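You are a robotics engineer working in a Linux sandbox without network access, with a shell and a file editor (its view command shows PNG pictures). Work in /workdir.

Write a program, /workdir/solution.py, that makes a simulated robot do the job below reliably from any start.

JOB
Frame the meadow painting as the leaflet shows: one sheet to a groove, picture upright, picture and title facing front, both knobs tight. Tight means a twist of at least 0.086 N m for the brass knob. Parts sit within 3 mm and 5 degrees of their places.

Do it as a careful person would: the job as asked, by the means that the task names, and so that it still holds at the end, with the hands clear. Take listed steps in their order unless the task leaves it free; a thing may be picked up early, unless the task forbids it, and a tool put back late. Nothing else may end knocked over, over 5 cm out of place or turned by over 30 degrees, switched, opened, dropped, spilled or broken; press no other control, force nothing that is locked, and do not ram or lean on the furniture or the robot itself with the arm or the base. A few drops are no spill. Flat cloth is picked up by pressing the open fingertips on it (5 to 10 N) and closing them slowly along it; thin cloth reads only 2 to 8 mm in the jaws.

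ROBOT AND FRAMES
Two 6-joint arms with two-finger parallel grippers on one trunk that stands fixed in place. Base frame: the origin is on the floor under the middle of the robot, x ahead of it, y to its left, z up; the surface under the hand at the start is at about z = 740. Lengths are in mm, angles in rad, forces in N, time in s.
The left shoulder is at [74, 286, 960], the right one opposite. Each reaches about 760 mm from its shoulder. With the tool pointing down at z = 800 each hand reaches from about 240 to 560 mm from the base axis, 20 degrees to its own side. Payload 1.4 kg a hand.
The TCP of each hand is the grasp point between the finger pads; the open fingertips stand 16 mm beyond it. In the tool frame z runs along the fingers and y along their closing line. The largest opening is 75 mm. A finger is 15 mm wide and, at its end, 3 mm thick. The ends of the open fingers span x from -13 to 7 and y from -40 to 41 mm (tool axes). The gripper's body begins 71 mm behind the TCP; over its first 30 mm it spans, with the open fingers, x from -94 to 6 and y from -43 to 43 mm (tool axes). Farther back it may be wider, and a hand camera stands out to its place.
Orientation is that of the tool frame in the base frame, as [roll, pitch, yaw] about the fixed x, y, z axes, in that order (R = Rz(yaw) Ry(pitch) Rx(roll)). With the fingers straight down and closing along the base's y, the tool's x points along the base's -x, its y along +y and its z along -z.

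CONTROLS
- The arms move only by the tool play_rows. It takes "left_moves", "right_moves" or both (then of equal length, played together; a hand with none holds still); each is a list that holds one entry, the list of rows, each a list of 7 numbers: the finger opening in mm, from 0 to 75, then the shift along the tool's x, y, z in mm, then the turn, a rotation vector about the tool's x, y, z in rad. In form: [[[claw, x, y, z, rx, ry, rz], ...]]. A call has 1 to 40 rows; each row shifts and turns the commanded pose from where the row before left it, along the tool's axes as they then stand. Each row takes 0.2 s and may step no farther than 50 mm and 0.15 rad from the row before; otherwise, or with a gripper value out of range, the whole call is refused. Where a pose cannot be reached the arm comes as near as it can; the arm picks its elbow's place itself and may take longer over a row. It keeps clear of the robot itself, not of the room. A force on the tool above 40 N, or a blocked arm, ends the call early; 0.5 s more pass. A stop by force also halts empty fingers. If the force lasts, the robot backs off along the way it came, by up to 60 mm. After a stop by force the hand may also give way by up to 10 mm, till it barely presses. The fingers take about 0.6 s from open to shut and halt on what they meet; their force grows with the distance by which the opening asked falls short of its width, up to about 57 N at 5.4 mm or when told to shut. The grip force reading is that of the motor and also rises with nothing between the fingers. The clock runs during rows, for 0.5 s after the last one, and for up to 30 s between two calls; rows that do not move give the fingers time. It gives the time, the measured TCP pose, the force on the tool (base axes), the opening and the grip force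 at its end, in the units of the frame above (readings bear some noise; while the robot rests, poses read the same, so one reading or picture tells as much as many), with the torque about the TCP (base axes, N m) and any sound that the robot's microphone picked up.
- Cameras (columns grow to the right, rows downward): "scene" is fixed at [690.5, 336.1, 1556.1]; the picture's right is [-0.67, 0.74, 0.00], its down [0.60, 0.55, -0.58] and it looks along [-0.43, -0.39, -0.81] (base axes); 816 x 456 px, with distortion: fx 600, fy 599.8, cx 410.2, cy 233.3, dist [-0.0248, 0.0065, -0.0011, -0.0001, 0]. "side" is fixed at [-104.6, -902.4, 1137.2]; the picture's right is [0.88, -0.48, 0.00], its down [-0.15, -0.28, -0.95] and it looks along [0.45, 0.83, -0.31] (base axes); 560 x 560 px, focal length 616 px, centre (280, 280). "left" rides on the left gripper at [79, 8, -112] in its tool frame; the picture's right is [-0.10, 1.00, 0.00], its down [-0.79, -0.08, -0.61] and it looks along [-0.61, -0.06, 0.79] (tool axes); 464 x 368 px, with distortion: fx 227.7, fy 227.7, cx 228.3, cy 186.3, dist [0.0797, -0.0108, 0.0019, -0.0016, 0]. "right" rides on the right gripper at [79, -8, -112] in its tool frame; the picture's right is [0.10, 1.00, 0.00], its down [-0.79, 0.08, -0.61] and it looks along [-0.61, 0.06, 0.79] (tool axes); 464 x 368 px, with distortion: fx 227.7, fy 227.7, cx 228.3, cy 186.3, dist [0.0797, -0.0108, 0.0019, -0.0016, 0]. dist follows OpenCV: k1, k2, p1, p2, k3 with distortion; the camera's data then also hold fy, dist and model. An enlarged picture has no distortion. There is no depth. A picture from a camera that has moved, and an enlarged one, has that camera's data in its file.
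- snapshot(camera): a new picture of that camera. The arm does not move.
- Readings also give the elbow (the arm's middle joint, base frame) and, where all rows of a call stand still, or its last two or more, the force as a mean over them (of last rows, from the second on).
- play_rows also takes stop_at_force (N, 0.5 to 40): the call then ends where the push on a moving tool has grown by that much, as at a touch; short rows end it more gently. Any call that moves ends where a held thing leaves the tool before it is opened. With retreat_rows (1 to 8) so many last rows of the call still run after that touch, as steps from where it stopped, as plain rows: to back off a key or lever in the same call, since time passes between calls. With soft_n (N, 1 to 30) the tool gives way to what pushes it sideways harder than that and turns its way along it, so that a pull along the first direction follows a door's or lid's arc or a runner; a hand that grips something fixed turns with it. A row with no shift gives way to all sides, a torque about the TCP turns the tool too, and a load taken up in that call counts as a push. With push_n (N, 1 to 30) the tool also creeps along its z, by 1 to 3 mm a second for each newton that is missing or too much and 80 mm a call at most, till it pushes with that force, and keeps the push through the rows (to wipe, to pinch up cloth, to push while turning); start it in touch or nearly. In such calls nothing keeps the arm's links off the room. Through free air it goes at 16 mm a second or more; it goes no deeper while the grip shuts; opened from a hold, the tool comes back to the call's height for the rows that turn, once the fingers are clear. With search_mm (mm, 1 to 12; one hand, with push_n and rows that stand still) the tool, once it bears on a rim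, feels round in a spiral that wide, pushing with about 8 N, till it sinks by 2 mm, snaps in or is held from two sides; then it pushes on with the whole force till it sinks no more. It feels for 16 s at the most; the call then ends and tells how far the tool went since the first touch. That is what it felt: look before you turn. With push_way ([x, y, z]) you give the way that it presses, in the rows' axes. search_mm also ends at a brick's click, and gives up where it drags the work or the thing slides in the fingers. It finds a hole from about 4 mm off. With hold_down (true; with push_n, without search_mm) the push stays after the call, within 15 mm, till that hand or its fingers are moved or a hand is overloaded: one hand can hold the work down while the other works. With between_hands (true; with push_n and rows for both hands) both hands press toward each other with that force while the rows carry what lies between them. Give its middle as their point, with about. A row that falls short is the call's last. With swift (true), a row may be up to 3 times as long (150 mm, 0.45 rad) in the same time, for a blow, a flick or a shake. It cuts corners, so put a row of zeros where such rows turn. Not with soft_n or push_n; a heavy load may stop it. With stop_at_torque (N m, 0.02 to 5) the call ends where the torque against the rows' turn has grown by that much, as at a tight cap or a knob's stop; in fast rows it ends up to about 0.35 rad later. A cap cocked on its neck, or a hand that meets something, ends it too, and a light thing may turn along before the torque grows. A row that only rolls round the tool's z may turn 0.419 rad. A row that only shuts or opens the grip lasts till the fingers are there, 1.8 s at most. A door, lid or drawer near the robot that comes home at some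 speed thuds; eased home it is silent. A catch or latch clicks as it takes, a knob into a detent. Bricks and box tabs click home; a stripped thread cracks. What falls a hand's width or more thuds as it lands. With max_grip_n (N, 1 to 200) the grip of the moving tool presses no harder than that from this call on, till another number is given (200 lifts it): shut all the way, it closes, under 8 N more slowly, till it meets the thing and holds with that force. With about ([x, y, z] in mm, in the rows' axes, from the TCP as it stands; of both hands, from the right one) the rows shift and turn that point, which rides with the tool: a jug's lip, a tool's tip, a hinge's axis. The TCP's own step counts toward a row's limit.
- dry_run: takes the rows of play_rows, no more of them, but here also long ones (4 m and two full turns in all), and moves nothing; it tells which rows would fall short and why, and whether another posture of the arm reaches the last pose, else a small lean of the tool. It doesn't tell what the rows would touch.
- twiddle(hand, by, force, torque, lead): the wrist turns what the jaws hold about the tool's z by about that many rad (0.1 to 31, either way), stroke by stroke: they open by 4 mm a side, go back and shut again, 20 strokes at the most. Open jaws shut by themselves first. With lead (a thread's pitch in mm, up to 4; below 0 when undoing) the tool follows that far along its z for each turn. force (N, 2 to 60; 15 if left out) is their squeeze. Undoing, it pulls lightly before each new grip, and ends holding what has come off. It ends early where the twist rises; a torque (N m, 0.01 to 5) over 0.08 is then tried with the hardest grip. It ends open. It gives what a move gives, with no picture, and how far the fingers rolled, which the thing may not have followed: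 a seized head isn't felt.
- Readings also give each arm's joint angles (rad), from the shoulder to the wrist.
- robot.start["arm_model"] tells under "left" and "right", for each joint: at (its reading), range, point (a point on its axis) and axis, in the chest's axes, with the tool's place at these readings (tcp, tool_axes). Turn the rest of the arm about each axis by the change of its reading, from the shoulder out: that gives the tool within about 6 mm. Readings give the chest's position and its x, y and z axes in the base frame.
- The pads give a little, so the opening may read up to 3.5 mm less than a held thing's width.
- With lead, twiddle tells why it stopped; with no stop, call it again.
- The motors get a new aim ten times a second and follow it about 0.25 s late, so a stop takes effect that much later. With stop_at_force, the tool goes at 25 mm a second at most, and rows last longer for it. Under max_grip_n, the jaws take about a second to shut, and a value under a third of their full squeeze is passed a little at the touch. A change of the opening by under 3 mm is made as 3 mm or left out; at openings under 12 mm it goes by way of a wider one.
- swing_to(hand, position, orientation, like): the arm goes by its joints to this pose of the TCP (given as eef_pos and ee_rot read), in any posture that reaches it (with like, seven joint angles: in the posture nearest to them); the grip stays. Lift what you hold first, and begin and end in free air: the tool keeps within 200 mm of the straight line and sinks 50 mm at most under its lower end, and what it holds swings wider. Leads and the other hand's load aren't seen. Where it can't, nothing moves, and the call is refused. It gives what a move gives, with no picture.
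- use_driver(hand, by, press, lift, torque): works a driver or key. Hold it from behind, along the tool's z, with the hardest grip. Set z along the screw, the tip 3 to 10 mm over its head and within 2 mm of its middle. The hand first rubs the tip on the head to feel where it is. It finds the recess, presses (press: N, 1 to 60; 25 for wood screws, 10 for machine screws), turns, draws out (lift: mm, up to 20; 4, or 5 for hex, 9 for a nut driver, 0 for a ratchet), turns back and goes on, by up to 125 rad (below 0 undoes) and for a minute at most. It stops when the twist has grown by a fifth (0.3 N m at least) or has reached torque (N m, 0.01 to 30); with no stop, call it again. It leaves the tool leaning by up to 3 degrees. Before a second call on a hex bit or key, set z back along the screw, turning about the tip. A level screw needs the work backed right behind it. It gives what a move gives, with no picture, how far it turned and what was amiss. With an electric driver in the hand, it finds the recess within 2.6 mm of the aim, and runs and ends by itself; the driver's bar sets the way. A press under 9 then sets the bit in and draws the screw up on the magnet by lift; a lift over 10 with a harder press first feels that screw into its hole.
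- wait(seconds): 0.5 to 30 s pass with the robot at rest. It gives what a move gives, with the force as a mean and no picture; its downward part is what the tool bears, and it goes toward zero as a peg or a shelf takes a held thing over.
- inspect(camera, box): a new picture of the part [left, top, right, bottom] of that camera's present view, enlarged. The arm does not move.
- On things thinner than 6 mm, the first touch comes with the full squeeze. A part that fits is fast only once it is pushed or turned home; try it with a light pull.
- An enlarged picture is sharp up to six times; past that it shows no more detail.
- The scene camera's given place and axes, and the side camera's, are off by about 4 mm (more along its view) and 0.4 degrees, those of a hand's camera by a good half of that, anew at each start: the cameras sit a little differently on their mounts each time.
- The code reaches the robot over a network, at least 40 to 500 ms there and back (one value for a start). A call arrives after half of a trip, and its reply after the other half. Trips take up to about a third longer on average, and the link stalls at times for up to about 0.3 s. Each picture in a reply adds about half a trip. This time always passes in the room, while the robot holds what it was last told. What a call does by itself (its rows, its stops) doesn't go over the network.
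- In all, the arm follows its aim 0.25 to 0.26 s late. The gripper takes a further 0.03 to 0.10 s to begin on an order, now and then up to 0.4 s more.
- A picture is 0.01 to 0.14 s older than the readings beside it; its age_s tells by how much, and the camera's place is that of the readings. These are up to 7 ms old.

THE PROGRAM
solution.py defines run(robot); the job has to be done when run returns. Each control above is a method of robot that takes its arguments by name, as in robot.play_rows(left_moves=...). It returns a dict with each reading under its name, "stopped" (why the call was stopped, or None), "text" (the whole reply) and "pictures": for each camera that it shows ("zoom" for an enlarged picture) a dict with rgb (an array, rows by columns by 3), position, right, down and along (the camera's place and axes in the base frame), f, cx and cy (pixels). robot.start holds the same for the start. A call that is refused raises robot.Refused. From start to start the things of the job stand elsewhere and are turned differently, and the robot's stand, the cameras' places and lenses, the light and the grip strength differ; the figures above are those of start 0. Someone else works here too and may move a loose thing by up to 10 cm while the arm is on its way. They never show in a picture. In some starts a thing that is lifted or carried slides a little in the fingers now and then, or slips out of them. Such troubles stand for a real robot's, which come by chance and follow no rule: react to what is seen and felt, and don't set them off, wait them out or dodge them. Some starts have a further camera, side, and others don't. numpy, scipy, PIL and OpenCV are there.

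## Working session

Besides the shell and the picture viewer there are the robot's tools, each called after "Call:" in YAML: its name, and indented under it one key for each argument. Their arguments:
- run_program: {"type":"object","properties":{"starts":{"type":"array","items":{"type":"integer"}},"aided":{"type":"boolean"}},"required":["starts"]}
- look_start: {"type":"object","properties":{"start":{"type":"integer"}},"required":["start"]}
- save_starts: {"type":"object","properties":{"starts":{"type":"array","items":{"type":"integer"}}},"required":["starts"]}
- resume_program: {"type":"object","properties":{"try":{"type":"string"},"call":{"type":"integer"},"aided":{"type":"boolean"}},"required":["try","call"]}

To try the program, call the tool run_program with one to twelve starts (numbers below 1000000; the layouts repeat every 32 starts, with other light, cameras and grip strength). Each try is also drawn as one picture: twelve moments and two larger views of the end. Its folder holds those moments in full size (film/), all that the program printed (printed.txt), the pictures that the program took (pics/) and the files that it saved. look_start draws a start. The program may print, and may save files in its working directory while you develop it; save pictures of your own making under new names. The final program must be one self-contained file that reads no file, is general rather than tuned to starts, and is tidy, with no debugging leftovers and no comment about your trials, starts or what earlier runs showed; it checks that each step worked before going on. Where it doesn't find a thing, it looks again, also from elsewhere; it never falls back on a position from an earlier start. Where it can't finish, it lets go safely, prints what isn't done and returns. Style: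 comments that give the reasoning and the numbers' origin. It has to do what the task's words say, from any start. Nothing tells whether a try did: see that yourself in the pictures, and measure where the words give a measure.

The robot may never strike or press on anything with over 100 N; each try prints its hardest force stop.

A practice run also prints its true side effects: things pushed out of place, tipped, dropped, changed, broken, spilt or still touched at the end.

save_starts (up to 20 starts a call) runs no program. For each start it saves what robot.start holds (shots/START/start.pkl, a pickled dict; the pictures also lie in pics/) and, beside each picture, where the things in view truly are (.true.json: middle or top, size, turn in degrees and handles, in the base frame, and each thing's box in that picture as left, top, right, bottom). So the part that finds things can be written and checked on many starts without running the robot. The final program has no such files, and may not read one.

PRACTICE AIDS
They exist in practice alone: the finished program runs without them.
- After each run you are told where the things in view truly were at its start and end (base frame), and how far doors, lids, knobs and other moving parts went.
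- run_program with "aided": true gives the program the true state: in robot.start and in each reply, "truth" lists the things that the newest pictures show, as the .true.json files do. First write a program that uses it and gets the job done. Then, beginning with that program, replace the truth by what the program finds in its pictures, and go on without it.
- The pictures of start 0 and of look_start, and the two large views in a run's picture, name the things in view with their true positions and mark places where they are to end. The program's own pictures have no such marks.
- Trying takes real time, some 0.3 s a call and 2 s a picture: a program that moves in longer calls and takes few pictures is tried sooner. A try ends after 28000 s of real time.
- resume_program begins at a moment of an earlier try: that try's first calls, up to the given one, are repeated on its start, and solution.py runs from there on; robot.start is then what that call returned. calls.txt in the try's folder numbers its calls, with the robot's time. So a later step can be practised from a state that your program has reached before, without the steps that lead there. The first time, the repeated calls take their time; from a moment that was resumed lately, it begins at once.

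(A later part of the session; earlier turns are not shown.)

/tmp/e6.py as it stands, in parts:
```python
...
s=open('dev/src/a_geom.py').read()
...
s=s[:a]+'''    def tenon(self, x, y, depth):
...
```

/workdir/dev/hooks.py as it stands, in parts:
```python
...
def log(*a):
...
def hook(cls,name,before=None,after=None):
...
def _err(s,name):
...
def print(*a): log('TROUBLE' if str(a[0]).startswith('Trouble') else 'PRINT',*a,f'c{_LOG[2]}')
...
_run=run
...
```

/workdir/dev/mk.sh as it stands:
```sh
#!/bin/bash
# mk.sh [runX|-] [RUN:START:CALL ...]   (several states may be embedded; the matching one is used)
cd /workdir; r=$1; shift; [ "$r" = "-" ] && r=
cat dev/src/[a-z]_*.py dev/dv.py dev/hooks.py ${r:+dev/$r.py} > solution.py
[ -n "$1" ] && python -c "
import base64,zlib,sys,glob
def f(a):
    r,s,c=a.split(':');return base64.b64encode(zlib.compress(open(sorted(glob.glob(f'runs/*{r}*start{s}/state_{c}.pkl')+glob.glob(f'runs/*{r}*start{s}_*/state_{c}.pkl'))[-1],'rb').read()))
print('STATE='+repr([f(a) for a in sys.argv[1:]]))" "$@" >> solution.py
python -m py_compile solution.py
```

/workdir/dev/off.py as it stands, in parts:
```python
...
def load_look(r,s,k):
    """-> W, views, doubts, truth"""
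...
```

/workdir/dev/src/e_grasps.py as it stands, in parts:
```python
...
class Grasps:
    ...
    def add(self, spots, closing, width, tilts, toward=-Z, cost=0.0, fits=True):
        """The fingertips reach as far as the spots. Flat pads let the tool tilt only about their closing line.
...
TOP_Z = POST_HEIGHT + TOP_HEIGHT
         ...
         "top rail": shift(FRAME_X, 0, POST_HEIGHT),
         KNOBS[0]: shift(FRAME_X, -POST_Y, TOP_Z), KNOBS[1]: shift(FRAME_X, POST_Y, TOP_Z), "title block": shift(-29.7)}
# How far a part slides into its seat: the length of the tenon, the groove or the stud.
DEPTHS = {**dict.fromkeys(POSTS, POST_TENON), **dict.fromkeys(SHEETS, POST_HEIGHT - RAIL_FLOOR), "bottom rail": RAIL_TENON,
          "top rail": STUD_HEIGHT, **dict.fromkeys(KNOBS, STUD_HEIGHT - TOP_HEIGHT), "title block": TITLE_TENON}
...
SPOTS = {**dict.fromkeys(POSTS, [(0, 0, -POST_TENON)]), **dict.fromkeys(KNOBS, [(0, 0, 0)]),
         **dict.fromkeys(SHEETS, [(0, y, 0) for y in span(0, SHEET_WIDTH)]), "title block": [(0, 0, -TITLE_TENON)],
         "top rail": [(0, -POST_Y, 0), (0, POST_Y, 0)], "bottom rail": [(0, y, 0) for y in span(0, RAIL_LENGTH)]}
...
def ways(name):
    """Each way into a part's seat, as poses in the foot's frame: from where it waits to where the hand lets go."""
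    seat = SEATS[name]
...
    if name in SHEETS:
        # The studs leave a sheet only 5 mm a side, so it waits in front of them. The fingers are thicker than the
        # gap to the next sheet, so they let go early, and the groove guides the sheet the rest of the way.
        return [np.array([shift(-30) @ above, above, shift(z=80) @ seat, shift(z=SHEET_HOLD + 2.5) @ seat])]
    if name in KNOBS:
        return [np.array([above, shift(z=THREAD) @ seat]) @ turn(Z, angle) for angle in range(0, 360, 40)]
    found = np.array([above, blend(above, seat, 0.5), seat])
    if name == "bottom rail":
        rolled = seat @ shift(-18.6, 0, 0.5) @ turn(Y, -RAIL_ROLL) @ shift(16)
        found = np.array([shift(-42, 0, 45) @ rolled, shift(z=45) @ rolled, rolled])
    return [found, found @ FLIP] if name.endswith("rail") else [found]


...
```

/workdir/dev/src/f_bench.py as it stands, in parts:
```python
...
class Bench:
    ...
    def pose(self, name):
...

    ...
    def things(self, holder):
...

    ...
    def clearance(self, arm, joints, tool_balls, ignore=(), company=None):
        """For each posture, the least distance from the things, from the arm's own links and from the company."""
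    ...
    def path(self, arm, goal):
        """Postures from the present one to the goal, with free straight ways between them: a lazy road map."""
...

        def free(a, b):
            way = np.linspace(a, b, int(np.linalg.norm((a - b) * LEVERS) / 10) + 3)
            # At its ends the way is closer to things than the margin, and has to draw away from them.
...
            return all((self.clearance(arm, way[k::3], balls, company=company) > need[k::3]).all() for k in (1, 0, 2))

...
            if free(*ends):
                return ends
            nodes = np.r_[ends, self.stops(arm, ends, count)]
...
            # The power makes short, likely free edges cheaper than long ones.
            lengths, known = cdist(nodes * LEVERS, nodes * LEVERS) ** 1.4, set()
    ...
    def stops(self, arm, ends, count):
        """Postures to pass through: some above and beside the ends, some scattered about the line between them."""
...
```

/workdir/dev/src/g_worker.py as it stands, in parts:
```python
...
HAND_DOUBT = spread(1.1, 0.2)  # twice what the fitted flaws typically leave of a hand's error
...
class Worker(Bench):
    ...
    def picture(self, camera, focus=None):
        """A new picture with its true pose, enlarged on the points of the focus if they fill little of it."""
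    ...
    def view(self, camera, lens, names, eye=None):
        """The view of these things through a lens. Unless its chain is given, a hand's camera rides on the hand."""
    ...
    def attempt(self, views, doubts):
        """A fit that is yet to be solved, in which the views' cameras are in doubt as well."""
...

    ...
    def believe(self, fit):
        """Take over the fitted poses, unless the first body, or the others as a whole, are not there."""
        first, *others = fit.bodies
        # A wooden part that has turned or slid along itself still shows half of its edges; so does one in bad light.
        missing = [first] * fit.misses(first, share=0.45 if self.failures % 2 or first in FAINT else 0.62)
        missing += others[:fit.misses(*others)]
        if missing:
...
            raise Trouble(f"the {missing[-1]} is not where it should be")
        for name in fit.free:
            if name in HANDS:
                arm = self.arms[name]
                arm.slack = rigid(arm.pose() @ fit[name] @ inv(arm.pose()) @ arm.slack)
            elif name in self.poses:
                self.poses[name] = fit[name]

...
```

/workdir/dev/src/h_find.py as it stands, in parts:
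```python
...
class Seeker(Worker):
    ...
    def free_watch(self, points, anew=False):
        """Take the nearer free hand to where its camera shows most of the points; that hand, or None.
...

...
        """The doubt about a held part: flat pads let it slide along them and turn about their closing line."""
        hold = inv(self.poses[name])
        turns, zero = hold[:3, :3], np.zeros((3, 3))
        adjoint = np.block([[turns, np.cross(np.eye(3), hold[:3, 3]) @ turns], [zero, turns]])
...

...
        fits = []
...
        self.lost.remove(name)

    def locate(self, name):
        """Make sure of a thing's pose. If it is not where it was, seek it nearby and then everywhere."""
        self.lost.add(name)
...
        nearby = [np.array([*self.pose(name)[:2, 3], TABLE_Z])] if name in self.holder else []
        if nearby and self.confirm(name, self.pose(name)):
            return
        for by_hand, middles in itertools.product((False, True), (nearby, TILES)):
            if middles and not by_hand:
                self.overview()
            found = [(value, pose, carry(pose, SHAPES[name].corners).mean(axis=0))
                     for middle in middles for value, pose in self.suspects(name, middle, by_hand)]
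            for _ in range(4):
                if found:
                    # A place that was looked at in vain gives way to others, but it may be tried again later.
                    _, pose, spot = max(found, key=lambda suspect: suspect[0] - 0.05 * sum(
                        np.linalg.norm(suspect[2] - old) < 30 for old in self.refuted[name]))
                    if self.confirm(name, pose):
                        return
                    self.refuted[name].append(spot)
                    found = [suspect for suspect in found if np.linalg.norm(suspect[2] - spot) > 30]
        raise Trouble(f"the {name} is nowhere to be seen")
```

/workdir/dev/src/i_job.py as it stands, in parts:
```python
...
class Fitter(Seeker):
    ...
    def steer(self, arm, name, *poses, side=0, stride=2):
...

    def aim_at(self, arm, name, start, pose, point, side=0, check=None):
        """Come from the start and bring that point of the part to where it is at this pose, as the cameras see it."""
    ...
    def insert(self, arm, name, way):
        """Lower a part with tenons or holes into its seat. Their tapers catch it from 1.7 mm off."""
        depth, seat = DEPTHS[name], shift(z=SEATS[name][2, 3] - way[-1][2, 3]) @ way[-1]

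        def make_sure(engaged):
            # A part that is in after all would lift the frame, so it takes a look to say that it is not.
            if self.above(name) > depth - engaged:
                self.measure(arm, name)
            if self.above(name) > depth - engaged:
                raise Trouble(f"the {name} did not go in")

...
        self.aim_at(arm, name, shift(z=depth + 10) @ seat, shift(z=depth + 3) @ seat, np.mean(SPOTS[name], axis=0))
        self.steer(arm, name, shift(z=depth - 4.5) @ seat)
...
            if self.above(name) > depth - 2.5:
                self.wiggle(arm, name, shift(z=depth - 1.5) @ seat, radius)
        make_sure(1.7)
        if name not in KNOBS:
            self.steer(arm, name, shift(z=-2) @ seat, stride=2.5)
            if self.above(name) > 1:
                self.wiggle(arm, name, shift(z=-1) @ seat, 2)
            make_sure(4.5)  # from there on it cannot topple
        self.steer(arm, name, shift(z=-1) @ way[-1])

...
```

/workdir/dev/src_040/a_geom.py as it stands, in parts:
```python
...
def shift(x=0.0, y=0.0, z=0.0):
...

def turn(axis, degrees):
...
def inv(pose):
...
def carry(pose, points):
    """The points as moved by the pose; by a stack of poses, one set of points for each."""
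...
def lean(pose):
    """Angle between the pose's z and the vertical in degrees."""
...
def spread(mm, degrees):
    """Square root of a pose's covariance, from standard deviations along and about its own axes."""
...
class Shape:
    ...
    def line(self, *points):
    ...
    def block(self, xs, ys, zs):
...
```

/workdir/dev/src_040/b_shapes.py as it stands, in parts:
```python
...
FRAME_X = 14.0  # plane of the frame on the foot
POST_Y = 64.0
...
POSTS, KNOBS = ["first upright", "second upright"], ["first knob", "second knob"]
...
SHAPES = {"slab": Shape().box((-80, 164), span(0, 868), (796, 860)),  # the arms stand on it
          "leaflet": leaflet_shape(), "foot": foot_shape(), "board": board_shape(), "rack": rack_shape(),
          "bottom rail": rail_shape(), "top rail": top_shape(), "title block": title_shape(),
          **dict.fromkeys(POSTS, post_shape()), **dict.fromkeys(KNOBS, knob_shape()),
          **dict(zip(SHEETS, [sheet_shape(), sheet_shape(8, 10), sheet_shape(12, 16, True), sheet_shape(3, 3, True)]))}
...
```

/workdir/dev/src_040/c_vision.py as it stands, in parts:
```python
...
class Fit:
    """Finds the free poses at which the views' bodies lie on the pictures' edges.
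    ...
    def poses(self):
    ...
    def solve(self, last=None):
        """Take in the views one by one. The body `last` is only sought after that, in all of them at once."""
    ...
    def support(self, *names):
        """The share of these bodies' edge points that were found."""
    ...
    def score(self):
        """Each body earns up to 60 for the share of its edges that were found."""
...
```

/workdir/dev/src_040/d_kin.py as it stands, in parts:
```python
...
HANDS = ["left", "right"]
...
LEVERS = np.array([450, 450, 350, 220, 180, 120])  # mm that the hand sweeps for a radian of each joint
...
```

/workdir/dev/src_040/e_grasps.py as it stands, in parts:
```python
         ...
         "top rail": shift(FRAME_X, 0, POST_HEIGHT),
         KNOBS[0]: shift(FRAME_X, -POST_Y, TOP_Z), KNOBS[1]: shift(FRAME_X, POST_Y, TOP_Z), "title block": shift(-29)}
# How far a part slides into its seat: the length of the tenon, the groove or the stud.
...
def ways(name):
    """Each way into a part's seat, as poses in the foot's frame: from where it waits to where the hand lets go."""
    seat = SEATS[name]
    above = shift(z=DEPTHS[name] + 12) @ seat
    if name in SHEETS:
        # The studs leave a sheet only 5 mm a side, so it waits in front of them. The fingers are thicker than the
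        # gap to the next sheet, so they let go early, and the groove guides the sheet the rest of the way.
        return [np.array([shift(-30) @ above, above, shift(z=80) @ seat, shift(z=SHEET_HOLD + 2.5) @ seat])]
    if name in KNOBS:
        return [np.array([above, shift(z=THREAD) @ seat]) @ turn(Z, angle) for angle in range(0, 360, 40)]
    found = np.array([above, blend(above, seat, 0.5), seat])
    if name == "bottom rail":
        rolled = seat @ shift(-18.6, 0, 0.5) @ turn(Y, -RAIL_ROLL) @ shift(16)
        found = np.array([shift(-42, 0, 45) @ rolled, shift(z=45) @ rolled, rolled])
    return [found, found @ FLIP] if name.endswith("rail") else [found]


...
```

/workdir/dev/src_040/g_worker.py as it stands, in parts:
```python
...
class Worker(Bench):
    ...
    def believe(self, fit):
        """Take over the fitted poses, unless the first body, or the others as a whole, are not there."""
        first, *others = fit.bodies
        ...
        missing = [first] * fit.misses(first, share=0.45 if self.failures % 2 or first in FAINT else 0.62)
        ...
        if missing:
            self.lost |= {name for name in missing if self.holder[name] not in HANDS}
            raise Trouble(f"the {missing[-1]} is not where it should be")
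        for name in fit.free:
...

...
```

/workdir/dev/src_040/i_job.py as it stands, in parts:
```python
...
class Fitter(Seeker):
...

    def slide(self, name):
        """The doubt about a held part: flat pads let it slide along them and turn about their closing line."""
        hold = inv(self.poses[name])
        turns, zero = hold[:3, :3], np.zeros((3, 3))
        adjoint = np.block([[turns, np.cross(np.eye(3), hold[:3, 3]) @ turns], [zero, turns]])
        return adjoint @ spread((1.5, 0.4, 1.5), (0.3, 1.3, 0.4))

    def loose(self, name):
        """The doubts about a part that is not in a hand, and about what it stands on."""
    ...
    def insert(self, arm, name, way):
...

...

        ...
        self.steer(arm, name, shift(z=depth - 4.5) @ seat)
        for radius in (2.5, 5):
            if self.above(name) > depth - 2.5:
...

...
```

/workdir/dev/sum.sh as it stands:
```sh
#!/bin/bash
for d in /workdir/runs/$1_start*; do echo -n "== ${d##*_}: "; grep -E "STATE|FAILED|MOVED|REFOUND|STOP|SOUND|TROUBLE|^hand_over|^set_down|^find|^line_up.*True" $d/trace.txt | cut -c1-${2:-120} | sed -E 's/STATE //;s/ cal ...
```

View /workdir/m0.png

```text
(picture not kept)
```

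```bash
cd /workdir; . dev/env; stat -c '%y %n' runs/040_start*/L001.jpg runs/040_start*/film.png | cut -c12-19,36-; cp -r dev/src dev/src_040; cat > /tmp/e1.py <<'E'
import sys;sys.path.insert(0,'dev');from sub import sub
sub('e_grasps.py','''KNOBS[1]: shift(FRAME_X, POST_Y, TOP_Z), "title block": shift(-29)}''','''KNOBS[1]: shift(FRAME_X, POST_Y, TOP_Z), "title block": shift(-29.7)}''')
sub('e_grasps.py','''    above = shift(z=DEPTHS[name] + 12) @ seat
''','''    # An upright can slide a long way in the fingers without falling out, so it waits higher up.
    above = shift(z=DEPTHS[name] + (32 if name in POSTS else 12)) @ seat
''')
sub('f_bench.py','''        def free(a, b):
            way = np.linspace(a, b, int(np.linalg.norm((a - b) * LEVERS) / 10) + 3)
            # At its ends the way is closer to things than the margin, and has to draw away from them.
            need = np.minimum((tight - 1.5 + 0.12 * cdist(way * LEVERS, ends * LEVERS)).min(axis=1), self.margin)
            return all((self.clearance(arm, way[k::3], balls, company=company) > need[k::3]).all() for k in (1, 0, 2))

        if free(*ends):
            return ends
        for count in (150, 400, 1000):
            nodes = np.r_[ends, self.stops(arm, ends, count)]
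            nodes = nodes[np.r_[True, True, self.clearance(arm, nodes[2:], balls, company=company) > self.margin]]
''','''        def free(a, b):
            way = np.linspace(a, b, int(np.linalg.norm((a - b) * LEVERS) / 10) + 3)
            # At its ends the way is closer to things than the margin, and has to draw away from them.
            need = np.minimum((tight - 1.5 + 0.12 * cdist(way * LEVERS, ends * LEVERS)).min(axis=1), margin)
            return all((self.clearance(arm, way[k::3], balls, company=company) > need[k::3]).all() for k in (1, 0, 2))

        # A held part may have slid in the fingers, so a way with room for that is sought first.
        for count, margin in [(200, 30)] * bool(self.things(arm.hand)) + [(count, self.margin) for count in (150, 400, 1000)]:
            if free(*ends):
                return ends
            nodes = np.r_[ends, self.stops(arm, ends, count)]
            nodes = nodes[np.r_[True, True, self.clearance(arm, nodes[2:], balls, company=company) > margin]]
''')
sub('i_job.py','''    def slide(self, name):
        """The doubt about a held part: flat pads let it slide along them and turn about their closing line."""
        hold = inv(self.poses[name])
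        turns, zero = hold[:3, :3], np.zeros((3, 3))
        adjoint = np.block([[turns, np.cross(np.eye(3), hold[:3, 3]) @ turns], [zero, turns]])
        return adjoint @ spread((1.5, 0.4, 1.5), (0.3, 1.3, 0.4))

''','')
sub('h_find.py','''    def locate(self, name):
        """Make sure of a thing's pose. If it is not where it was, seek it nearby and then everywhere."""
        self.lost.add(name)
''','''    def slide(self, name, mm=1.5, degrees=1.3):
        """The doubt about a held part: flat pads let it slide along them and turn about their closing line."""
        hold = inv(self.poses[name])
        turns, zero = hold[:3, :3], np.zeros((3, 3))
        adjoint = np.block([[turns, np.cross(np.eye(3), hold[:3, 3]) @ turns], [zero, turns]])
        return adjoint @ spread((mm, 0.4, mm), (0.3, degrees, 0.4))

    def locate_held(self, name):
        """Find a part anew that has slid or turned far in the fingers."""
        hand, held, corners = self.holder[name], self.poses[name], carry(self.pose(name), SHAPES[name].corners)
        cameras = [hand, *self.fixed, self.free_watch(corners[::len(corners) // 24 + 1], anew=True)]
        views = [self.view(camera, self.picture(camera, np.r_[corners + 40, corners - 40]), [name]) for camera in cameras if camera]
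        fits = []
        for angle in range(-40, 41, 10):  # a fit only finds turns of a few degrees
            self.poses[name] = shift(z=9) @ turn(Y, angle) @ shift(z=-9) @ held
            fits.append(self.attempt(views, {name: self.slide(name, 10, 4), hand: HAND_DOUBT}).solve(name))
        self.poses[name] = held
        self.believe(max(fits, key=Fit.score))
        self.lost.remove(name)

    def locate(self, name):
        """Make sure of a thing's pose. If it is not where it was, seek it nearby and then everywhere."""
        self.lost.add(name)
        if self.holder.get(name) in HANDS:
            return self.locate_held(name)
''')
sub('g_worker.py','''            self.lost |= {name for name in missing if self.holder[name] not in HANDS}
''','''            self.lost.update(missing)
''')
sub('i_job.py','for radius in (2.5, 5):','for radius in (2.5, 4, 5.5):')
sub('i_job.py','''        self.aim_at(arm, name, shift(z=depth + 10) @ seat, shift(z=depth + 3) @ seat, np.mean(SPOTS[name], axis=0))
''','''        self.steer(arm, name, shift(z=depth + 10) @ seat, stride=6)
        self.aim_at(arm, name, shift(z=depth + 10) @ seat, shift(z=depth + 3) @ seat, np.mean(SPOTS[name], axis=0))
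''')
E
python /tmp/e1.py; cat > /tmp/t4.py <<'E'
exec(open('dev/off.py').read())
# the multi-start on the narrow views that failed before
for k in (19,20,21,22,24):
    W,views,doubts,now=load_look('040',0,k);name=POSTS[1];held=W.poses[name];t=time.time()
    for v in views: v.bodies={name:v.bodies[name]}
    fits=[]
    for angle in range(-40,41,10):
        W.poses[name]=shift(z=9)@turn(Y,angle)@shift(z=-9)@held
        fits.append(W.attempt(views,{name:W.slide(name,10,4),'right':HAND_DOUBT}).solve(name))
    f=max(fits,key=Fit.score)
    print(k,[round(x.score()) for x in fits],f.count,round(f.support(name),2),'pad',carry(inv(f[name]),(-2,0,9)).round(1),'lean',round(lean(W.arms['right'].pose()@f[name])),f'{time.time()-t:.0f}s')
E
python /tmp/t4.py
```

```text
15:17:17 runs/040_start0/L001.jpg
15:17:05 runs/040_start3/L001.jpg
15:17:13 runs/040_start5/L001.jpg
15:17:26 runs/040_start6/L001.jpg
15:17:05 runs/040_start8/L001.jpg
15:17:15 runs/040_start9/L001.jpg
00:00:00 runs/040_start0/film.png
00:00:00 runs/040_start3/film.png
00:00:00 runs/040_start5/film.png
00:00:00 runs/040_start6/film.png
00:00:00 runs/040_start8/film.png
00:00:00 runs/040_start9/film.png
19 [11, 6, 13, 16, 13, 24, 26, 19, 14] {'second upright': 170} 0.44 pad [ -0.    2.8 149.7] lean 20 1s
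20 [4, 7, 8, 12, 12, 19, 21, 23, 17] {'second upright': 182} 0.39 pad [ -0.1   5.7 134.9] lean 24 2s
21 [5, 10, 8, 14, 11, 26, 23, 19, 23] {'second upright': 204} 0.46 pad [  0.1  -0.7 151.5] lean 20 2s
22 [4, 6, 7, 12, 11, 24, 19, 21, 13] {'second upright': 212} 0.42 pad [  0.2  -1.  150.4] lean 20 2s
24 [5, 16, 13, 15, 15, 27, 27, 24, 12] {'second upright': 232} 0.46 pad [ -0.2   5.  141.8] lean 22 2s
```

```bash
cd /workdir; . dev/env; sed -i 's/W.slide(name,10,4)/6*W.slide(name)/' /tmp/t4.py; python /tmp/t4.py; stat -c '%y %n' runs/040_start*/trace.txt | cut -c12-19,36-
```

```text
19 [11, 7, 14, 15, 45, 47, 47, 47, 46] {'second upright': 313} 0.81 pad [  0.6   3.2 150.1] lean 27 2s
20 [2, 6, 6, 12, 11, 47, 45, 44, 39] {'second upright': 381} 0.81 pad [  0.8   4.1 150.5] lean 27 2s
21 [6, 3, 10, 13, 15, 53, 52, 52, 40] {'second upright': 436} 0.9 pad [  0.7   3.9 153.1] lean 27 2s
22 [8, 8, 8, 13, 12, 40, 52, 47, 43] {'second upright': 464} 0.88 pad [  0.7   3.8 155.3] lean 27 2s
24 [8, 11, 14, 15, 49, 52, 51, 53, 41] {'second upright': 456} 0.9 pad [  0.7   3.9 151. ] lean 27 2s
15:54:26 runs/040_start0/trace.txt
15:55:34 runs/040_start3/trace.txt
15:53:47 runs/040_start5/trace.txt
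15:52:04 runs/040_start6/trace.txt
15:54:48 runs/040_start8/trace.txt
15:53:11 runs/040_start9/trace.txt
```

```bash
cd /workdir; . dev/env; cat > /tmp/e2.py <<'E'
import sys;sys.path.insert(0,'dev');from sub import sub
sub('h_find.py','def slide(self, name, mm=1.5, degrees=1.3):','def slide(self, name):')
sub('h_find.py','spread((mm, 0.4, mm), (0.3, degrees, 0.4))','spread((1.5, 0.4, 1.5), (0.3, 1.3, 0.4))')
sub('h_find.py','self.slide(name, 10, 4)','6 * self.slide(name)')
sub('h_find.py','a fit only finds turns of a few degrees','a fit only finds turns of up to 15 degrees')
sub('i_job.py','''def run''','''def run''') if 0 else None
E
python /tmp/e2.py; cat >> dev/hooks.py <<'E'
hook(Seeker,'locate_held',after=lambda s,r,name:log('  REFOUND',name,carry(inv(s.poses[name]),(-2,0,9)),_err(s,name)))
E
(time python dev/logic.py 0 2 4 10 12 > /tmp/l1.txt 2>&1 &  python dev/logic.py 13 16 17 18 19 > /tmp/l2.txt 2>&1; wait); cut -c1-220 /tmp/l1.txt /tmp/l2.txt
```

```text
0 OK[] 23s calls 302 rows 2286 hand:l:backing set_:r:title with:l with:r
2 OK[] 19s calls 320 rows 2571 set_:r:bottom hand:l:backing set_:l:title with:l with:r
4 OK[] 32s calls 344 rows 2789 hand:l:u2 hand:r:bottom hand:l:backing hand:l:meadow hand:l:clear set_:r:title with:l with:r
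10 OK[] 17s calls 328 rows 2636 hand:r:bottom hand:l:backing hand:l:window set_:l:title with:l with:r
12 OK[] 12s calls 281 rows 2120 with:l with:r
13 OK[] 20s calls 311 rows 2448 hand:r:bottom hand:l:meadow hand:r:meadow with:l with:r
16 OK[] 15s calls 301 rows 2347 hand:r:u2 hand:l:backing with:l with:r
17 OK[] 31s calls 337 rows 2712 hand:l:u2 hand:r:bottom hand:l:backing hand:l:meadow hand:l:window with:l with:r
18 OK[] 16s calls 311 rows 2472 set_:l:bottom set_:r:title with:l with:r
Trouble: there is no way to fit the title block.
19 OK[] 20s calls 326 rows 2578 hand:r:u2 hand:r:bottom hand:l:backing with:l with:r set_:l:title with:l with:r
real	1m44.224s
user	1m43.500s
sys	0m0.271s
```

```bash
cd /workdir; . dev/env; cat > dev/noside.py <<'E'
def dev_main(R):
    R.start={**R.start,'pictures':{c:p for c,p in R.start['pictures'].items() if c!='side'}};_run(R)
E
dev/mk.sh noside; python dev/smoke.py 10 3 2>&1 | tail -3
```

```text
FAILED                  ~^^^^^^^^   File "/workdir/dev/smoke.py", line 18, in snapshot     def snapshot(s,camera): return {**s.rep(),'pictures':s.start['pictures']}                                       ~~~~~^^   File "/workdir/dev/smoke.py", line 11, in rep     if s.n>int(sys.argv[2]): raise KeyError('enough')                              ^^^^^^^^^^^^^^^^^^^^^^^^ KeyError: 'enough' 
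END c4 cpu3
```

Call:
run_program:
  starts: [10,11,12,16,17,19]
  aided: true

```text
start 10: the program ran to its end; ended at 502 s after 88 calls; force stops 0; side effects: none; picture: runs/041_start10/film.png
truly, at the start (base frame, mm): frame foot middle [453.0, -22.0, 751.0], turned -83.0 degrees; frame upright middle [463.0, -199.0, 845.0], turned -81.0 degrees; frame upright middle [473.0, -268.0, 845.0], turned -81.0 degrees; bottom rail middle [277.0, -312.0, 754.0], turned 61.0 degrees; top rail middle [365.0, -349.0, 771.0], turned -81.0 degrees; title block middle [267.0, -69.0, 752.0], turned -97.0 degrees; clear pane middle [372.0, 308.0, 823.0], turned -72.0 degrees; window mount middle [410.0, 173.0, 823.0], turned -72.0 degrees; meadow painting middle [469.0, 338.0, 823.0], turned -72.0 degrees; backing board middle [511.0, 205.0, 823.0], turned -72.0 degrees; brass knob middle [338.0, -201.0, 772.0], turned -81.0 degrees; brass knob middle [345.0, -246.0, 772.0], turned -81.0 degrees; frame parts board middle [415.0, -296.0, 750.0], turned -81.0 degrees; sheet rack middle [439.0, 255.0, 755.0], turned -72.0 degrees; frame leaflet middle [690.0, -69.0, 873.0], turned -95.0 degrees
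truly, at the end (base frame, mm): frame foot middle [453.0, -22.0, 751.0], turned -83.0 degrees; frame upright middle [463.0, -199.0, 845.0], turned -81.0 degrees; frame upright middle [473.0, -268.0, 845.0], turned -81.0 degrees; bottom rail middle [277.0, -312.0, 754.0], turned 61.0 degrees; top rail middle [365.0, -349.0, 771.0], turned -81.0 degrees; title block middle [267.0, -69.0, 752.0], turned -97.0 degrees; clear pane middle [372.0, 308.0, 823.0], turned -72.0 degrees; window mount middle [410.0, 173.0, 823.0], turned -72.0 degrees; meadow painting middle [469.0, 338.0, 823.0], turned -72.0 degrees; backing board middle [511.0, 205.0, 823.0], turned -72.0 degrees; brass knob middle [338.0, -201.0, 772.0], turned -81.0 degrees; brass knob middle [345.0, -246.0, 772.0], turned -81.0 degrees; frame parts board middle [415.0, -296.0, 750.0], turned -81.0 degrees; sheet rack middle [439.0, 255.0, 755.0], turned -72.0 degrees

start 11: the program ran to its end; ended at 2065 s after 1080 calls; force stops 0; side effects: none; picture: runs/041_start11/film.png
truly, at the start (base frame, mm): frame foot middle [435.0, -67.0, 751.0], turned -91.0 degrees; frame upright middle [460.0, -231.0, 845.0], turned -89.0 degrees; frame upright middle [462.0, -301.0, 845.0], turned -89.0 degrees; bottom rail middle [550.0, -348.0, 755.0], turned 97.0 degrees; top rail middle [343.0, -367.0, 771.0], turned -89.0 degrees; title block middle [297.0, -41.0, 752.0], turned 79.0 degrees; clear pane middle [396.0, 323.0, 823.0], turned -105.0 degrees; window mount middle [356.0, 188.0, 823.0], turned -105.0 degrees; meadow painting middle [495.0, 297.0, 823.0], turned -105.0 degrees; backing board middle [459.0, 161.0, 823.0], turned -105.0 degrees; brass knob middle [336.0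, -217.0, 772.0], turned -89.0 degrees; brass knob middle [337.0, -262.0, 772.0], turned -89.0 degrees; sheet rack middle [425.0, 243.0, 755.0], turned -105.0 degrees; frame parts board middle [400.0, -320.0, 750.0], turned -89.0 degrees; frame leaflet middle [693.0, -39.0, 873.0], turned -92.0 degrees
truly, at the end (base frame, mm): frame foot middle [435.0, -66.0, 751.0], turned -92.0 degrees; frame upright middle [447.0, -127.0, 847.0], turned -93.0 degrees; frame upright middle [451.0, -6.0, 847.0], turned 87.0 degrees; bottom rail middle [449.0, -66.0, 767.0], turned -92.0 degrees; top rail middle [448.0, -67.0, 929.0], turned 88.0 degrees; title block middle [405.0, -65.0, 766.0], turned -92.0 degrees; clear pane middle [439.0, -66.0, 850.0], turned -92.0 degrees; window mount middle [446.0, -67.0, 850.0], turned -92.0 degrees; meadow painting middle [452.0, -67.0, 850.0], turned -92.0 degrees; backing board middle [458.0, -67.0, 850.0], turned -92.0 degrees; brass knob middle [447.0, -130.0, 950.0], turned 13.0 degrees; brass knob middle [451.0, -3.0, 950.0], turned 4.0 degrees; frame parts board middle [400.0, -320.0, 750.0], turned -89.0 degrees; sheet rack middle [424.0, 243.0, 755.0], turned -105.0 degrees

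start 12: the program ran to its end; ended at 1807 s after 939 calls; force stops 0; side effects: none; picture: runs/041_start12/film.png
truly, at the start (base frame, mm): frame foot middle [379.0, -122.0, 751.0], turned -93.0 degrees; frame upright middle [451.0, -348.0, 845.0], turned -88.0 degrees; frame upright middle [453.0, -418.0, 845.0], turned -88.0 degrees; bottom rail middle [439.0, -501.0, 766.0], turned -88.0 degrees; top rail middle [335.0, -485.0, 771.0], turned -88.0 degrees; title block middle [239.0, -191.0, 752.0], turned -178.0 degrees; clear pane middle [302.0, 218.0, 823.0], turned -97.0 degrees; window mount middle [281.0, 80.0, 823.0], turned -97.0 degrees; meadow painting middle [404.0, 206.0, 823.0], turned -97.0 degrees; backing board middle [387.0, 67.0, 823.0], turned -97.0 degrees; brass knob middle [326.0, -335.0, 772.0], turned -88.0 degrees; brass knob middle [328.0, -380.0, 772.0], turned -88.0 degrees; sheet rack middle [342.0, 143.0, 755.0], turned -97.0 degrees; frame parts board middle [392.0, -438.0, 750.0], turned -88.0 degrees; frame leaflet middle [627.0, -142.0, 873.0], turned -97.0 degrees
truly, at the end (base frame, mm): frame foot middle [435.0, -125.0, 751.0], turned -90.0 degrees; frame upright middle [449.0, -186.0, 846.0], turned -91.0 degrees; frame upright middle [449.0, -65.0, 847.0], turned 89.0 degrees; bottom rail middle [449.0, -125.0, 767.0], turned 90.0 degrees; top rail middle [448.0, -125.0, 929.0], turned -90.0 degrees; title block middle [405.0, -125.0, 766.0], turned -91.0 degrees; clear pane middle [440.0, -125.0, 850.0], turned -90.0 degrees; window mount middle [446.0, -126.0, 850.0], turned -90.0 degrees; meadow painting middle [452.0, -126.0, 850.0], turned -90.0 degrees; backing board middle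 [458.0, -126.0, 850.0], turned -90.0 degrees; brass knob middle [449.0, -189.0, 950.0], turned 14.0 degrees; brass knob middle [449.0, -62.0, 950.0], turned -115.0 degrees; frame parts board middle [392.0, -438.0, 750.0], turned -88.0 degrees; sheet rack middle [341.0, 143.0, 755.0], turned -97.0 degrees

start 16: the program ran to its end; ended at 72 s after 24 calls; force stops 0; side effects: none; picture: runs/041_start16/film.png
truly, at the start (base frame, mm): frame foot middle [545.0, -140.0, 751.0], turned -90.0 degrees; frame upright middle [562.0, -340.0, 845.0], turned -84.0 degrees; frame upright middle [569.0, -410.0, 845.0], turned -84.0 degrees; bottom rail middle [367.0, -324.0, 755.0], turned 75.0 degrees; top rail middle [456.0, -485.0, 771.0], turned -84.0 degrees; title block middle [528.0, -265.0, 752.0], turned -6.0 degrees; clear pane middle [453.0, 193.0, 823.0], turned -79.0 degrees; window mount middle [477.0, 55.0, 823.0], turned -79.0 degrees; meadow painting middle [554.0, 213.0, 823.0], turned -79.0 degrees; backing board middle [581.0, 76.0, 823.0], turned -79.0 degrees; brass knob middle [437.0, -336.0, 772.0], turned -84.0 degrees; brass knob middle [441.0, -380.0, 772.0], turned -84.0 degrees; sheet rack middle [515.0, 134.0, 755.0], turned -79.0 degrees; frame parts board middle [509.0, -434.0, 750.0], turned -84.0 degrees
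truly, at the end (base frame, mm): frame foot middle [545.0, -140.0, 751.0], turned -90.0 degrees; frame upright middle [562.0, -340.0, 845.0], turned -84.0 degrees; frame upright middle [569.0, -410.0, 845.0], turned -84.0 degrees; bottom rail middle [367.0, -324.0, 755.0], turned 75.0 degrees; top rail middle [456.0, -485.0, 771.0], turned -84.0 degrees; title block middle [528.0, -265.0, 752.0], turned -6.0 degrees; clear pane middle [410.0, 189.0, 823.0], turned 73.0 degrees; window mount middle [448.0, 334.0, 823.0], turned 73.0 degrees; meadow painting middle [309.0, 219.0, 823.0], turned 73.0 degrees; backing board middle [345.0, 355.0, 823.0], turned 73.0 degrees; brass knob middle [437.0, -336.0, 772.0], turned -84.0 degrees; brass knob middle [441.0, -380.0, 772.0], turned -84.0 degrees; sheet rack middle [380.0, 271.0, 755.0], turned 73.0 degrees; frame parts board middle [509.0, -434.0, 750.0], turned -84.0 degrees

start 17: the program ran to its end; ended at 1851 s after 861 calls; force stops 0; side effects: none; picture: runs/041_start17/film.png
truly, at the start (base frame, mm): frame foot middle [419.0, 53.0, 751.0], turned -94.0 degrees; frame upright middle [462.0, -151.0, 845.0], turned -96.0 degrees; frame upright middle [455.0, -220.0, 845.0], turned -96.0 degrees; bottom rail middle [477.0, -398.0, 754.0], turned -151.0 degrees; top rail middle [329.0, -270.0, 771.0], turned -96.0 degrees; title block middle [273.0, -64.0, 752.0], turned 179.0 degrees; clear pane middle [373.0, 398.0, 823.0], turned -76.0 degrees; window mount middle [404.0, 261.0, 823.0], turned -76.0 degrees; meadow painting middle [472.0, 423.0, 823.0], turned -76.0 degrees; backing board middle [507.0, 287.0, 823.0], turned -76.0 degrees; brass knob middle [340.0, -121.0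, 772.0], turned -96.0 degrees; brass knob middle [336.0, -165.0, 772.0], turned -96.0 degrees; sheet rack middle [438.0, 342.0, 755.0], turned -76.0 degrees; frame parts board middle [391.0, -232.0, 750.0], turned -96.0 degrees; frame leaflet middle [691.0, 40.0, 873.0], turned -91.0 degrees
truly, at the end (base frame, mm): frame foot middle [426.0, 55.0, 751.0], turned -91.0 degrees; frame upright middle [439.0, -6.0, 846.0], turned -92.0 degrees; frame upright middle [441.0, 115.0, 847.0], turned 88.0 degrees; bottom rail middle [440.0, 55.0, 767.0], turned -91.0 degrees; top rail middle [440.0, 55.0, 929.0], turned -90.0 degrees; title block middle [397.0, 56.0, 766.0], turned -91.0 degrees; clear pane middle [431.0, 54.0, 850.0], turned -91.0 degrees; window mount middle [437.0, 54.0, 850.0], turned -91.0 degrees; meadow painting middle [444.0, 54.0, 850.0], turned -91.0 degrees; backing board middle [450.0, 54.0, 850.0], turned -91.0 degrees; brass knob middle [439.0, -9.0, 950.0], turned -62.0 degrees; brass knob middle [441.0, 118.0, 950.0], turned -61.0 degrees; sheet rack middle [437.0, 342.0, 755.0], turned -76.0 degrees; frame parts board middle [391.0, -231.0, 750.0], turned -96.0 degrees

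start 19: the program ran to its end; ended at 1616 s after 816 calls; force stops 0; side effects: none; picture: runs/041_start19/film.png
truly, at the start (base frame, mm): frame foot middle [444.0, -118.0, 751.0], turned -81.0 degrees; frame upright middle [524.0, -352.0, 845.0], turned -102.0 degrees; frame upright middle [509.0, -420.0, 845.0], turned -102.0 degrees; bottom rail middle [318.0, -300.0, 756.0], turned -161.0 degrees; top rail middle [378.0, -456.0, 771.0], turned -102.0 degrees; title block middle [328.0, -65.0, 752.0], turned 81.0 degrees; clear pane middle [400.0, 238.0, 823.0], turned -97.0 degrees; window mount middle [380.0, 100.0, 823.0], turned -97.0 degrees; meadow painting middle [502.0, 226.0, 823.0], turned -97.0 degrees; backing board middle [486.0, 87.0, 823.0], turned -97.0 degrees; brass knob middle [407.0, -308.0, 772.0], turned -102.0 degrees; brass knob middle [397.0, -353.0, 772.0], turned -102.0 degrees; frame parts board middle [445.0, -424.0, 750.0], turned -102.0 degrees; sheet rack middle [441.0, 163.0, 755.0], turned -97.0 degrees; frame leaflet middle [691.0, -155.0, 873.0], turned -91.0 degrees
truly, at the end (base frame, mm): frame foot middle [440.0, -101.0, 751.0], turned -90.0 degrees; frame upright middle [455.0, -162.0, 847.0], turned -91.0 degrees; frame upright middle [454.0, -41.0, 847.0], turned 89.0 degrees; bottom rail middle [454.0, -101.0, 767.0], turned 90.0 degrees; top rail middle [454.0, -101.0, 929.0], turned -89.0 degrees; title block middle [411.0, -101.0, 766.0], turned -90.0 degrees; clear pane middle [445.0, -101.0, 850.0], turned -89.0 degrees; window mount middle [451.0, -101.0, 850.0], turned -89.0 degrees; meadow painting middle [458.0, -102.0, 850.0], turned -89.0 degrees; backing board middle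 [464.0, -102.0, 850.0], turned -89.0 degrees; brass knob middle [455.0, -165.0, 950.0], turned -101.0 degrees; brass knob middle [454.0, -38.0, 950.0], turned -13.0 degrees; frame parts board middle [445.0, -424.0, 750.0], turned -102.0 degrees; sheet rack middle [440.0, 163.0, 755.0], turned -97.0 degrees
```

```bash
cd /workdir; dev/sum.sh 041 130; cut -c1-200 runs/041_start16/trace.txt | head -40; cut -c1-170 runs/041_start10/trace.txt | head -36
```

```text
== start10: 
== start11: first upright 97 cpu62;second upright 124 cpu66;TROUBLE Trouble: the second upright did not go in. c160;second upright 162 cpu70;bottom rail 185 cpu72;TROUBLE Trouble: the bottom rail is not where it should be. c188;bottom rail 201 cpu120;SD;backing board 285 cpu176;HO;meadow painting 339 cpu184;window mount 383 cpu190;clear pane 420 cpu197;top rail 471 cpu206;first knob 508 cpu210;TROUBLE Trouble: the first knob did not go in. c550;first knob 552 cpu220;second knob 756 cpu235;TROUBLE Trouble: the left hand missed the second knob. c886;second knob 889 cpu243;  STOP stopped in row 2 (left hand): the held thing left the tool; the commanded pose is now the measured one;TROUBLE Trouble: the left hand was stopped: stopped in row 2 (left hand): the held thing left the tool; the commanded pose is now ;second knob 929 cpu244;title block 1016 cpu246;SD;
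== start12:   MOVED frame foot [435.0 -126.0 752.0] -89.00 1 c106;first upright 110 cpu48;second upright 133 cpu50;TROUBLE Trouble: the second upright did not go in. c162;second upright 164 cpu63;bottom rail 193 cpu70;backing board 246 cpu80;meadow painting 286 cpu86;window mount 321 cpu93;clear pane 363 cpu102;top rail 400 cpu109;first knob 427 cpu114;second knob 647 cpu126;TROUBLE Trouble: the second knob is not where it should be. c650;second knob 663 cpu131;title block 907 cpu149;
== start16:   MOVED sheet rack [523.0 129.0 755.0] -76.00 0 c7;  MOVED sheet rack [487.0 106.0 755.0] -64.00 0 c13;  MOVED sheet rack [494.0 115.0 755.0] -60.00 0 c17;  MOVED sheet rack [546.0 130 755.0] -45.00 0 c19;  MOVED frame leaflet [796.0 -121.0 873.0] -90.00 0 c19;  MOVED sheet rack [459.0 91.0 755.0] 14.00 0 c21;  MOVED sheet rack [380 271.0 755.0] 73.00 0 c23;
== start17:   MOVED frame foot [427.0 55.0 752.0] -91.00 1 c114;first upright 118 cpu56;second upright 156 cpu59;HO;bottom rail 200 cpu65;TROUBLE Trouble: the bottom rail is not where it should be. c253;bottom rail 259 cpu76;backing board 271 cpu78;HO;meadow painting 319 cpu86;HO;window mount 371 cpu118;HO;clear pane 430 cpu127;top rail 477 cpu137;first knob 511 cpu143;second knob 673 cpu154;title block 827 cpu163;
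== start19:   MOVED frame foot [440 -101.0 751.0] -89.00 0 c100;first upright 104 cpu48;second upright 133 cpu52;bottom rail 161 cpu56;HO;  MOVED frame foot [442.0 -101.0 755.0] -89.00 5 c223;backing board 227 cpu67;HO;meadow painting 275 cpu74;window mount 317 cpu80;clear pane 354 cpu86;top rail 400 cpu98;first knob 433 cpu106;second knob 617 cpu115;title block 767 cpu124;SD;
park left c1
park right c2
park left c4
park right c4
scan board [ 517. -436.  751.] h6 lean0 truth ([509.0, -434.0, 750.0], 6.0, 0)
scan foot [ 553. -142.  751.] h0 lean0 truth ([545.0, -140.0, 751.0], 0.0, 0)
scan rack [221.  18. 756.] h-1 lean0 truth ([515.0, 134.0, 755.0], 11.0, 0)
scan leaflet [ 788. -118.  872.] h3 lean0 truth None
  sight left foot[5.0 5.6 10.6 0.2 1.3 2.9] board[5.5 6.5 9.9 0.4 1.1 2.5] rack[7.1 8.1 12.4 0.7 1.1 3.5]
  MOVED sheet rack [523.0 129.0 755.0] -76.00 0 c7
  sight left foot[-0.6 -6.4 -5.2 -1.7 -0.7 -1.9]
  sight left foot[-0.8 -0.1 -2.6 -0.1 0.1 -0.2] board[0 0.5 -3.7 0.1 -0.1 -0.4]
  sight left foot[0.8 2.6 1.5 -0.4 0.2 -0.3] board[0.9 -6.6 -2.2 -1.3 0.2 -0.4]
  MOVED sheet rack [487.0 106.0 755.0] -64.00 0 c13
  sight left foot[2.9 -0.5 0.1 -0.2 -0.3 0.1] board[-0.7 -1.2 -1.8 -0.3 0.1 0.4]
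  sight left foot[-1.8 1.2 1.8 -0.3 0 0.3]
  MOVED sheet rack [494.0 115.0 755.0] -60.00 0 c17
  sight left foot[-1.4 1.6 -1.3 -0.1 0.2 0.4] board[-3.2 3.6 -3.4 0.1 0.4 0.4]
  MOVED sheet rack [546.0 130 755.0] -45.00 0 c19
  MOVED frame leaflet [796.0 -121.0 873.0] -90.00 0 c19
  sight left foot[2.0 1.4 -0.2 0 -0.2 -0.2] board[1.8 0.5 -0.7 -0.1 0 0]
  MOVED sheet rack [459.0 91.0 755.0] 14.00 0 c21
PRINT Giving up: the left hand was stopped: it fell short. c21
finish left c21
withdraw left c21
retreat left c21
park left c22
  MOVED sheet rack [380 271.0 755.0] 73.00 0 c23
PRINT Giving up: the left hand was stopped: it fell short. c23
finish right c23
withdraw right c23
retreat right c23
park right c24
PRINT Not done: first upright, second upright, bottom rail, backing board, meadow painting, window mount, clear pane, top rail, first knob, second knob, title block. c24
END c24 cpu9
park left c1
park right c2
park left c4
park right c4
scan board [ 414. -303.  751.] h9 lean0 truth ([415.0, -296.0, 750.0], 9.0, 0)
scan foot [452. -29. 751.] h7 lean0 truth ([453.0, -22.0, 751.0], 7.0, 0)
scan rack [439. 244. 756.] h18 lean0 truth ([439.0, 255.0, 755.0], 18.0, 0)
scan leaflet [ 359. -151.  872.] h0 lean0 truth ([690.0, -69.0, 873.0], -5.0, 0)
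  sight left rack[-7.3 4.0 7.9 -0.1 1.0 -0.1]
  sight left rack[-2.9 -8.0 0 -0.2 0.8 0.4]
  nopath left [45.1 44.3]
  sight left rack[12.6 2.1 -6.8 -0.8 -1.0 -1.1]
  sight left rack[3.1 0.8 -1.1 0.1 -0.6 -0.3]
  sight left rack[5.3 7.0 3.6 1.4 -0.5 -0.4]
  nopath left [42.9 47.0]
  sight left foot[-5.7 -0.2 -0.3 0 0.2 -0.5] rack[0.6 -2.4 1.3 -0.5 0.3 -0.2]
  sight left foot[1.7 2.2 0.2 0 -0.3 0.4] rack[2.1 0.6 -0.7 0 -0.2 0.3]
  sight left rack[1.2 -4.6 0.3 -0.6 -0.3 -0.2]
  sight left foot[0.8 -0.3 1.1 -0.3 0.1 -0.2] rack[-0.8 -1.6 0.3 -0.3 0.2 -0.1]
park left c22
  sight right board[-5.5 8.1 -1.6 3.4 0.8 -1.4]
  sight right rack[-9.4 3.1 2.5 0.9 1.1 -2.3]
  sight right board[2.0 -2.2 -1.6 -0.1 0 -0.4]
  sight right
  sight right board[-3.6 5.0 -0.6 0.5 0.6 0.1]
  nopath right [40.2 49.8]
  nopath right [40.2 43.2]
  nopath right [40.2 51.4]
  nopath right [40.2 42.0]
  nopath right [40.2 50]
  nopath right [40.2 46.8]
  nopath right [40.2 43.5]
  nopath right [40.2 43.2]
  nopath right [40.2 39.7]
  nopath right [40.2 41.0]
  nopath right [40.2 47.2]
```

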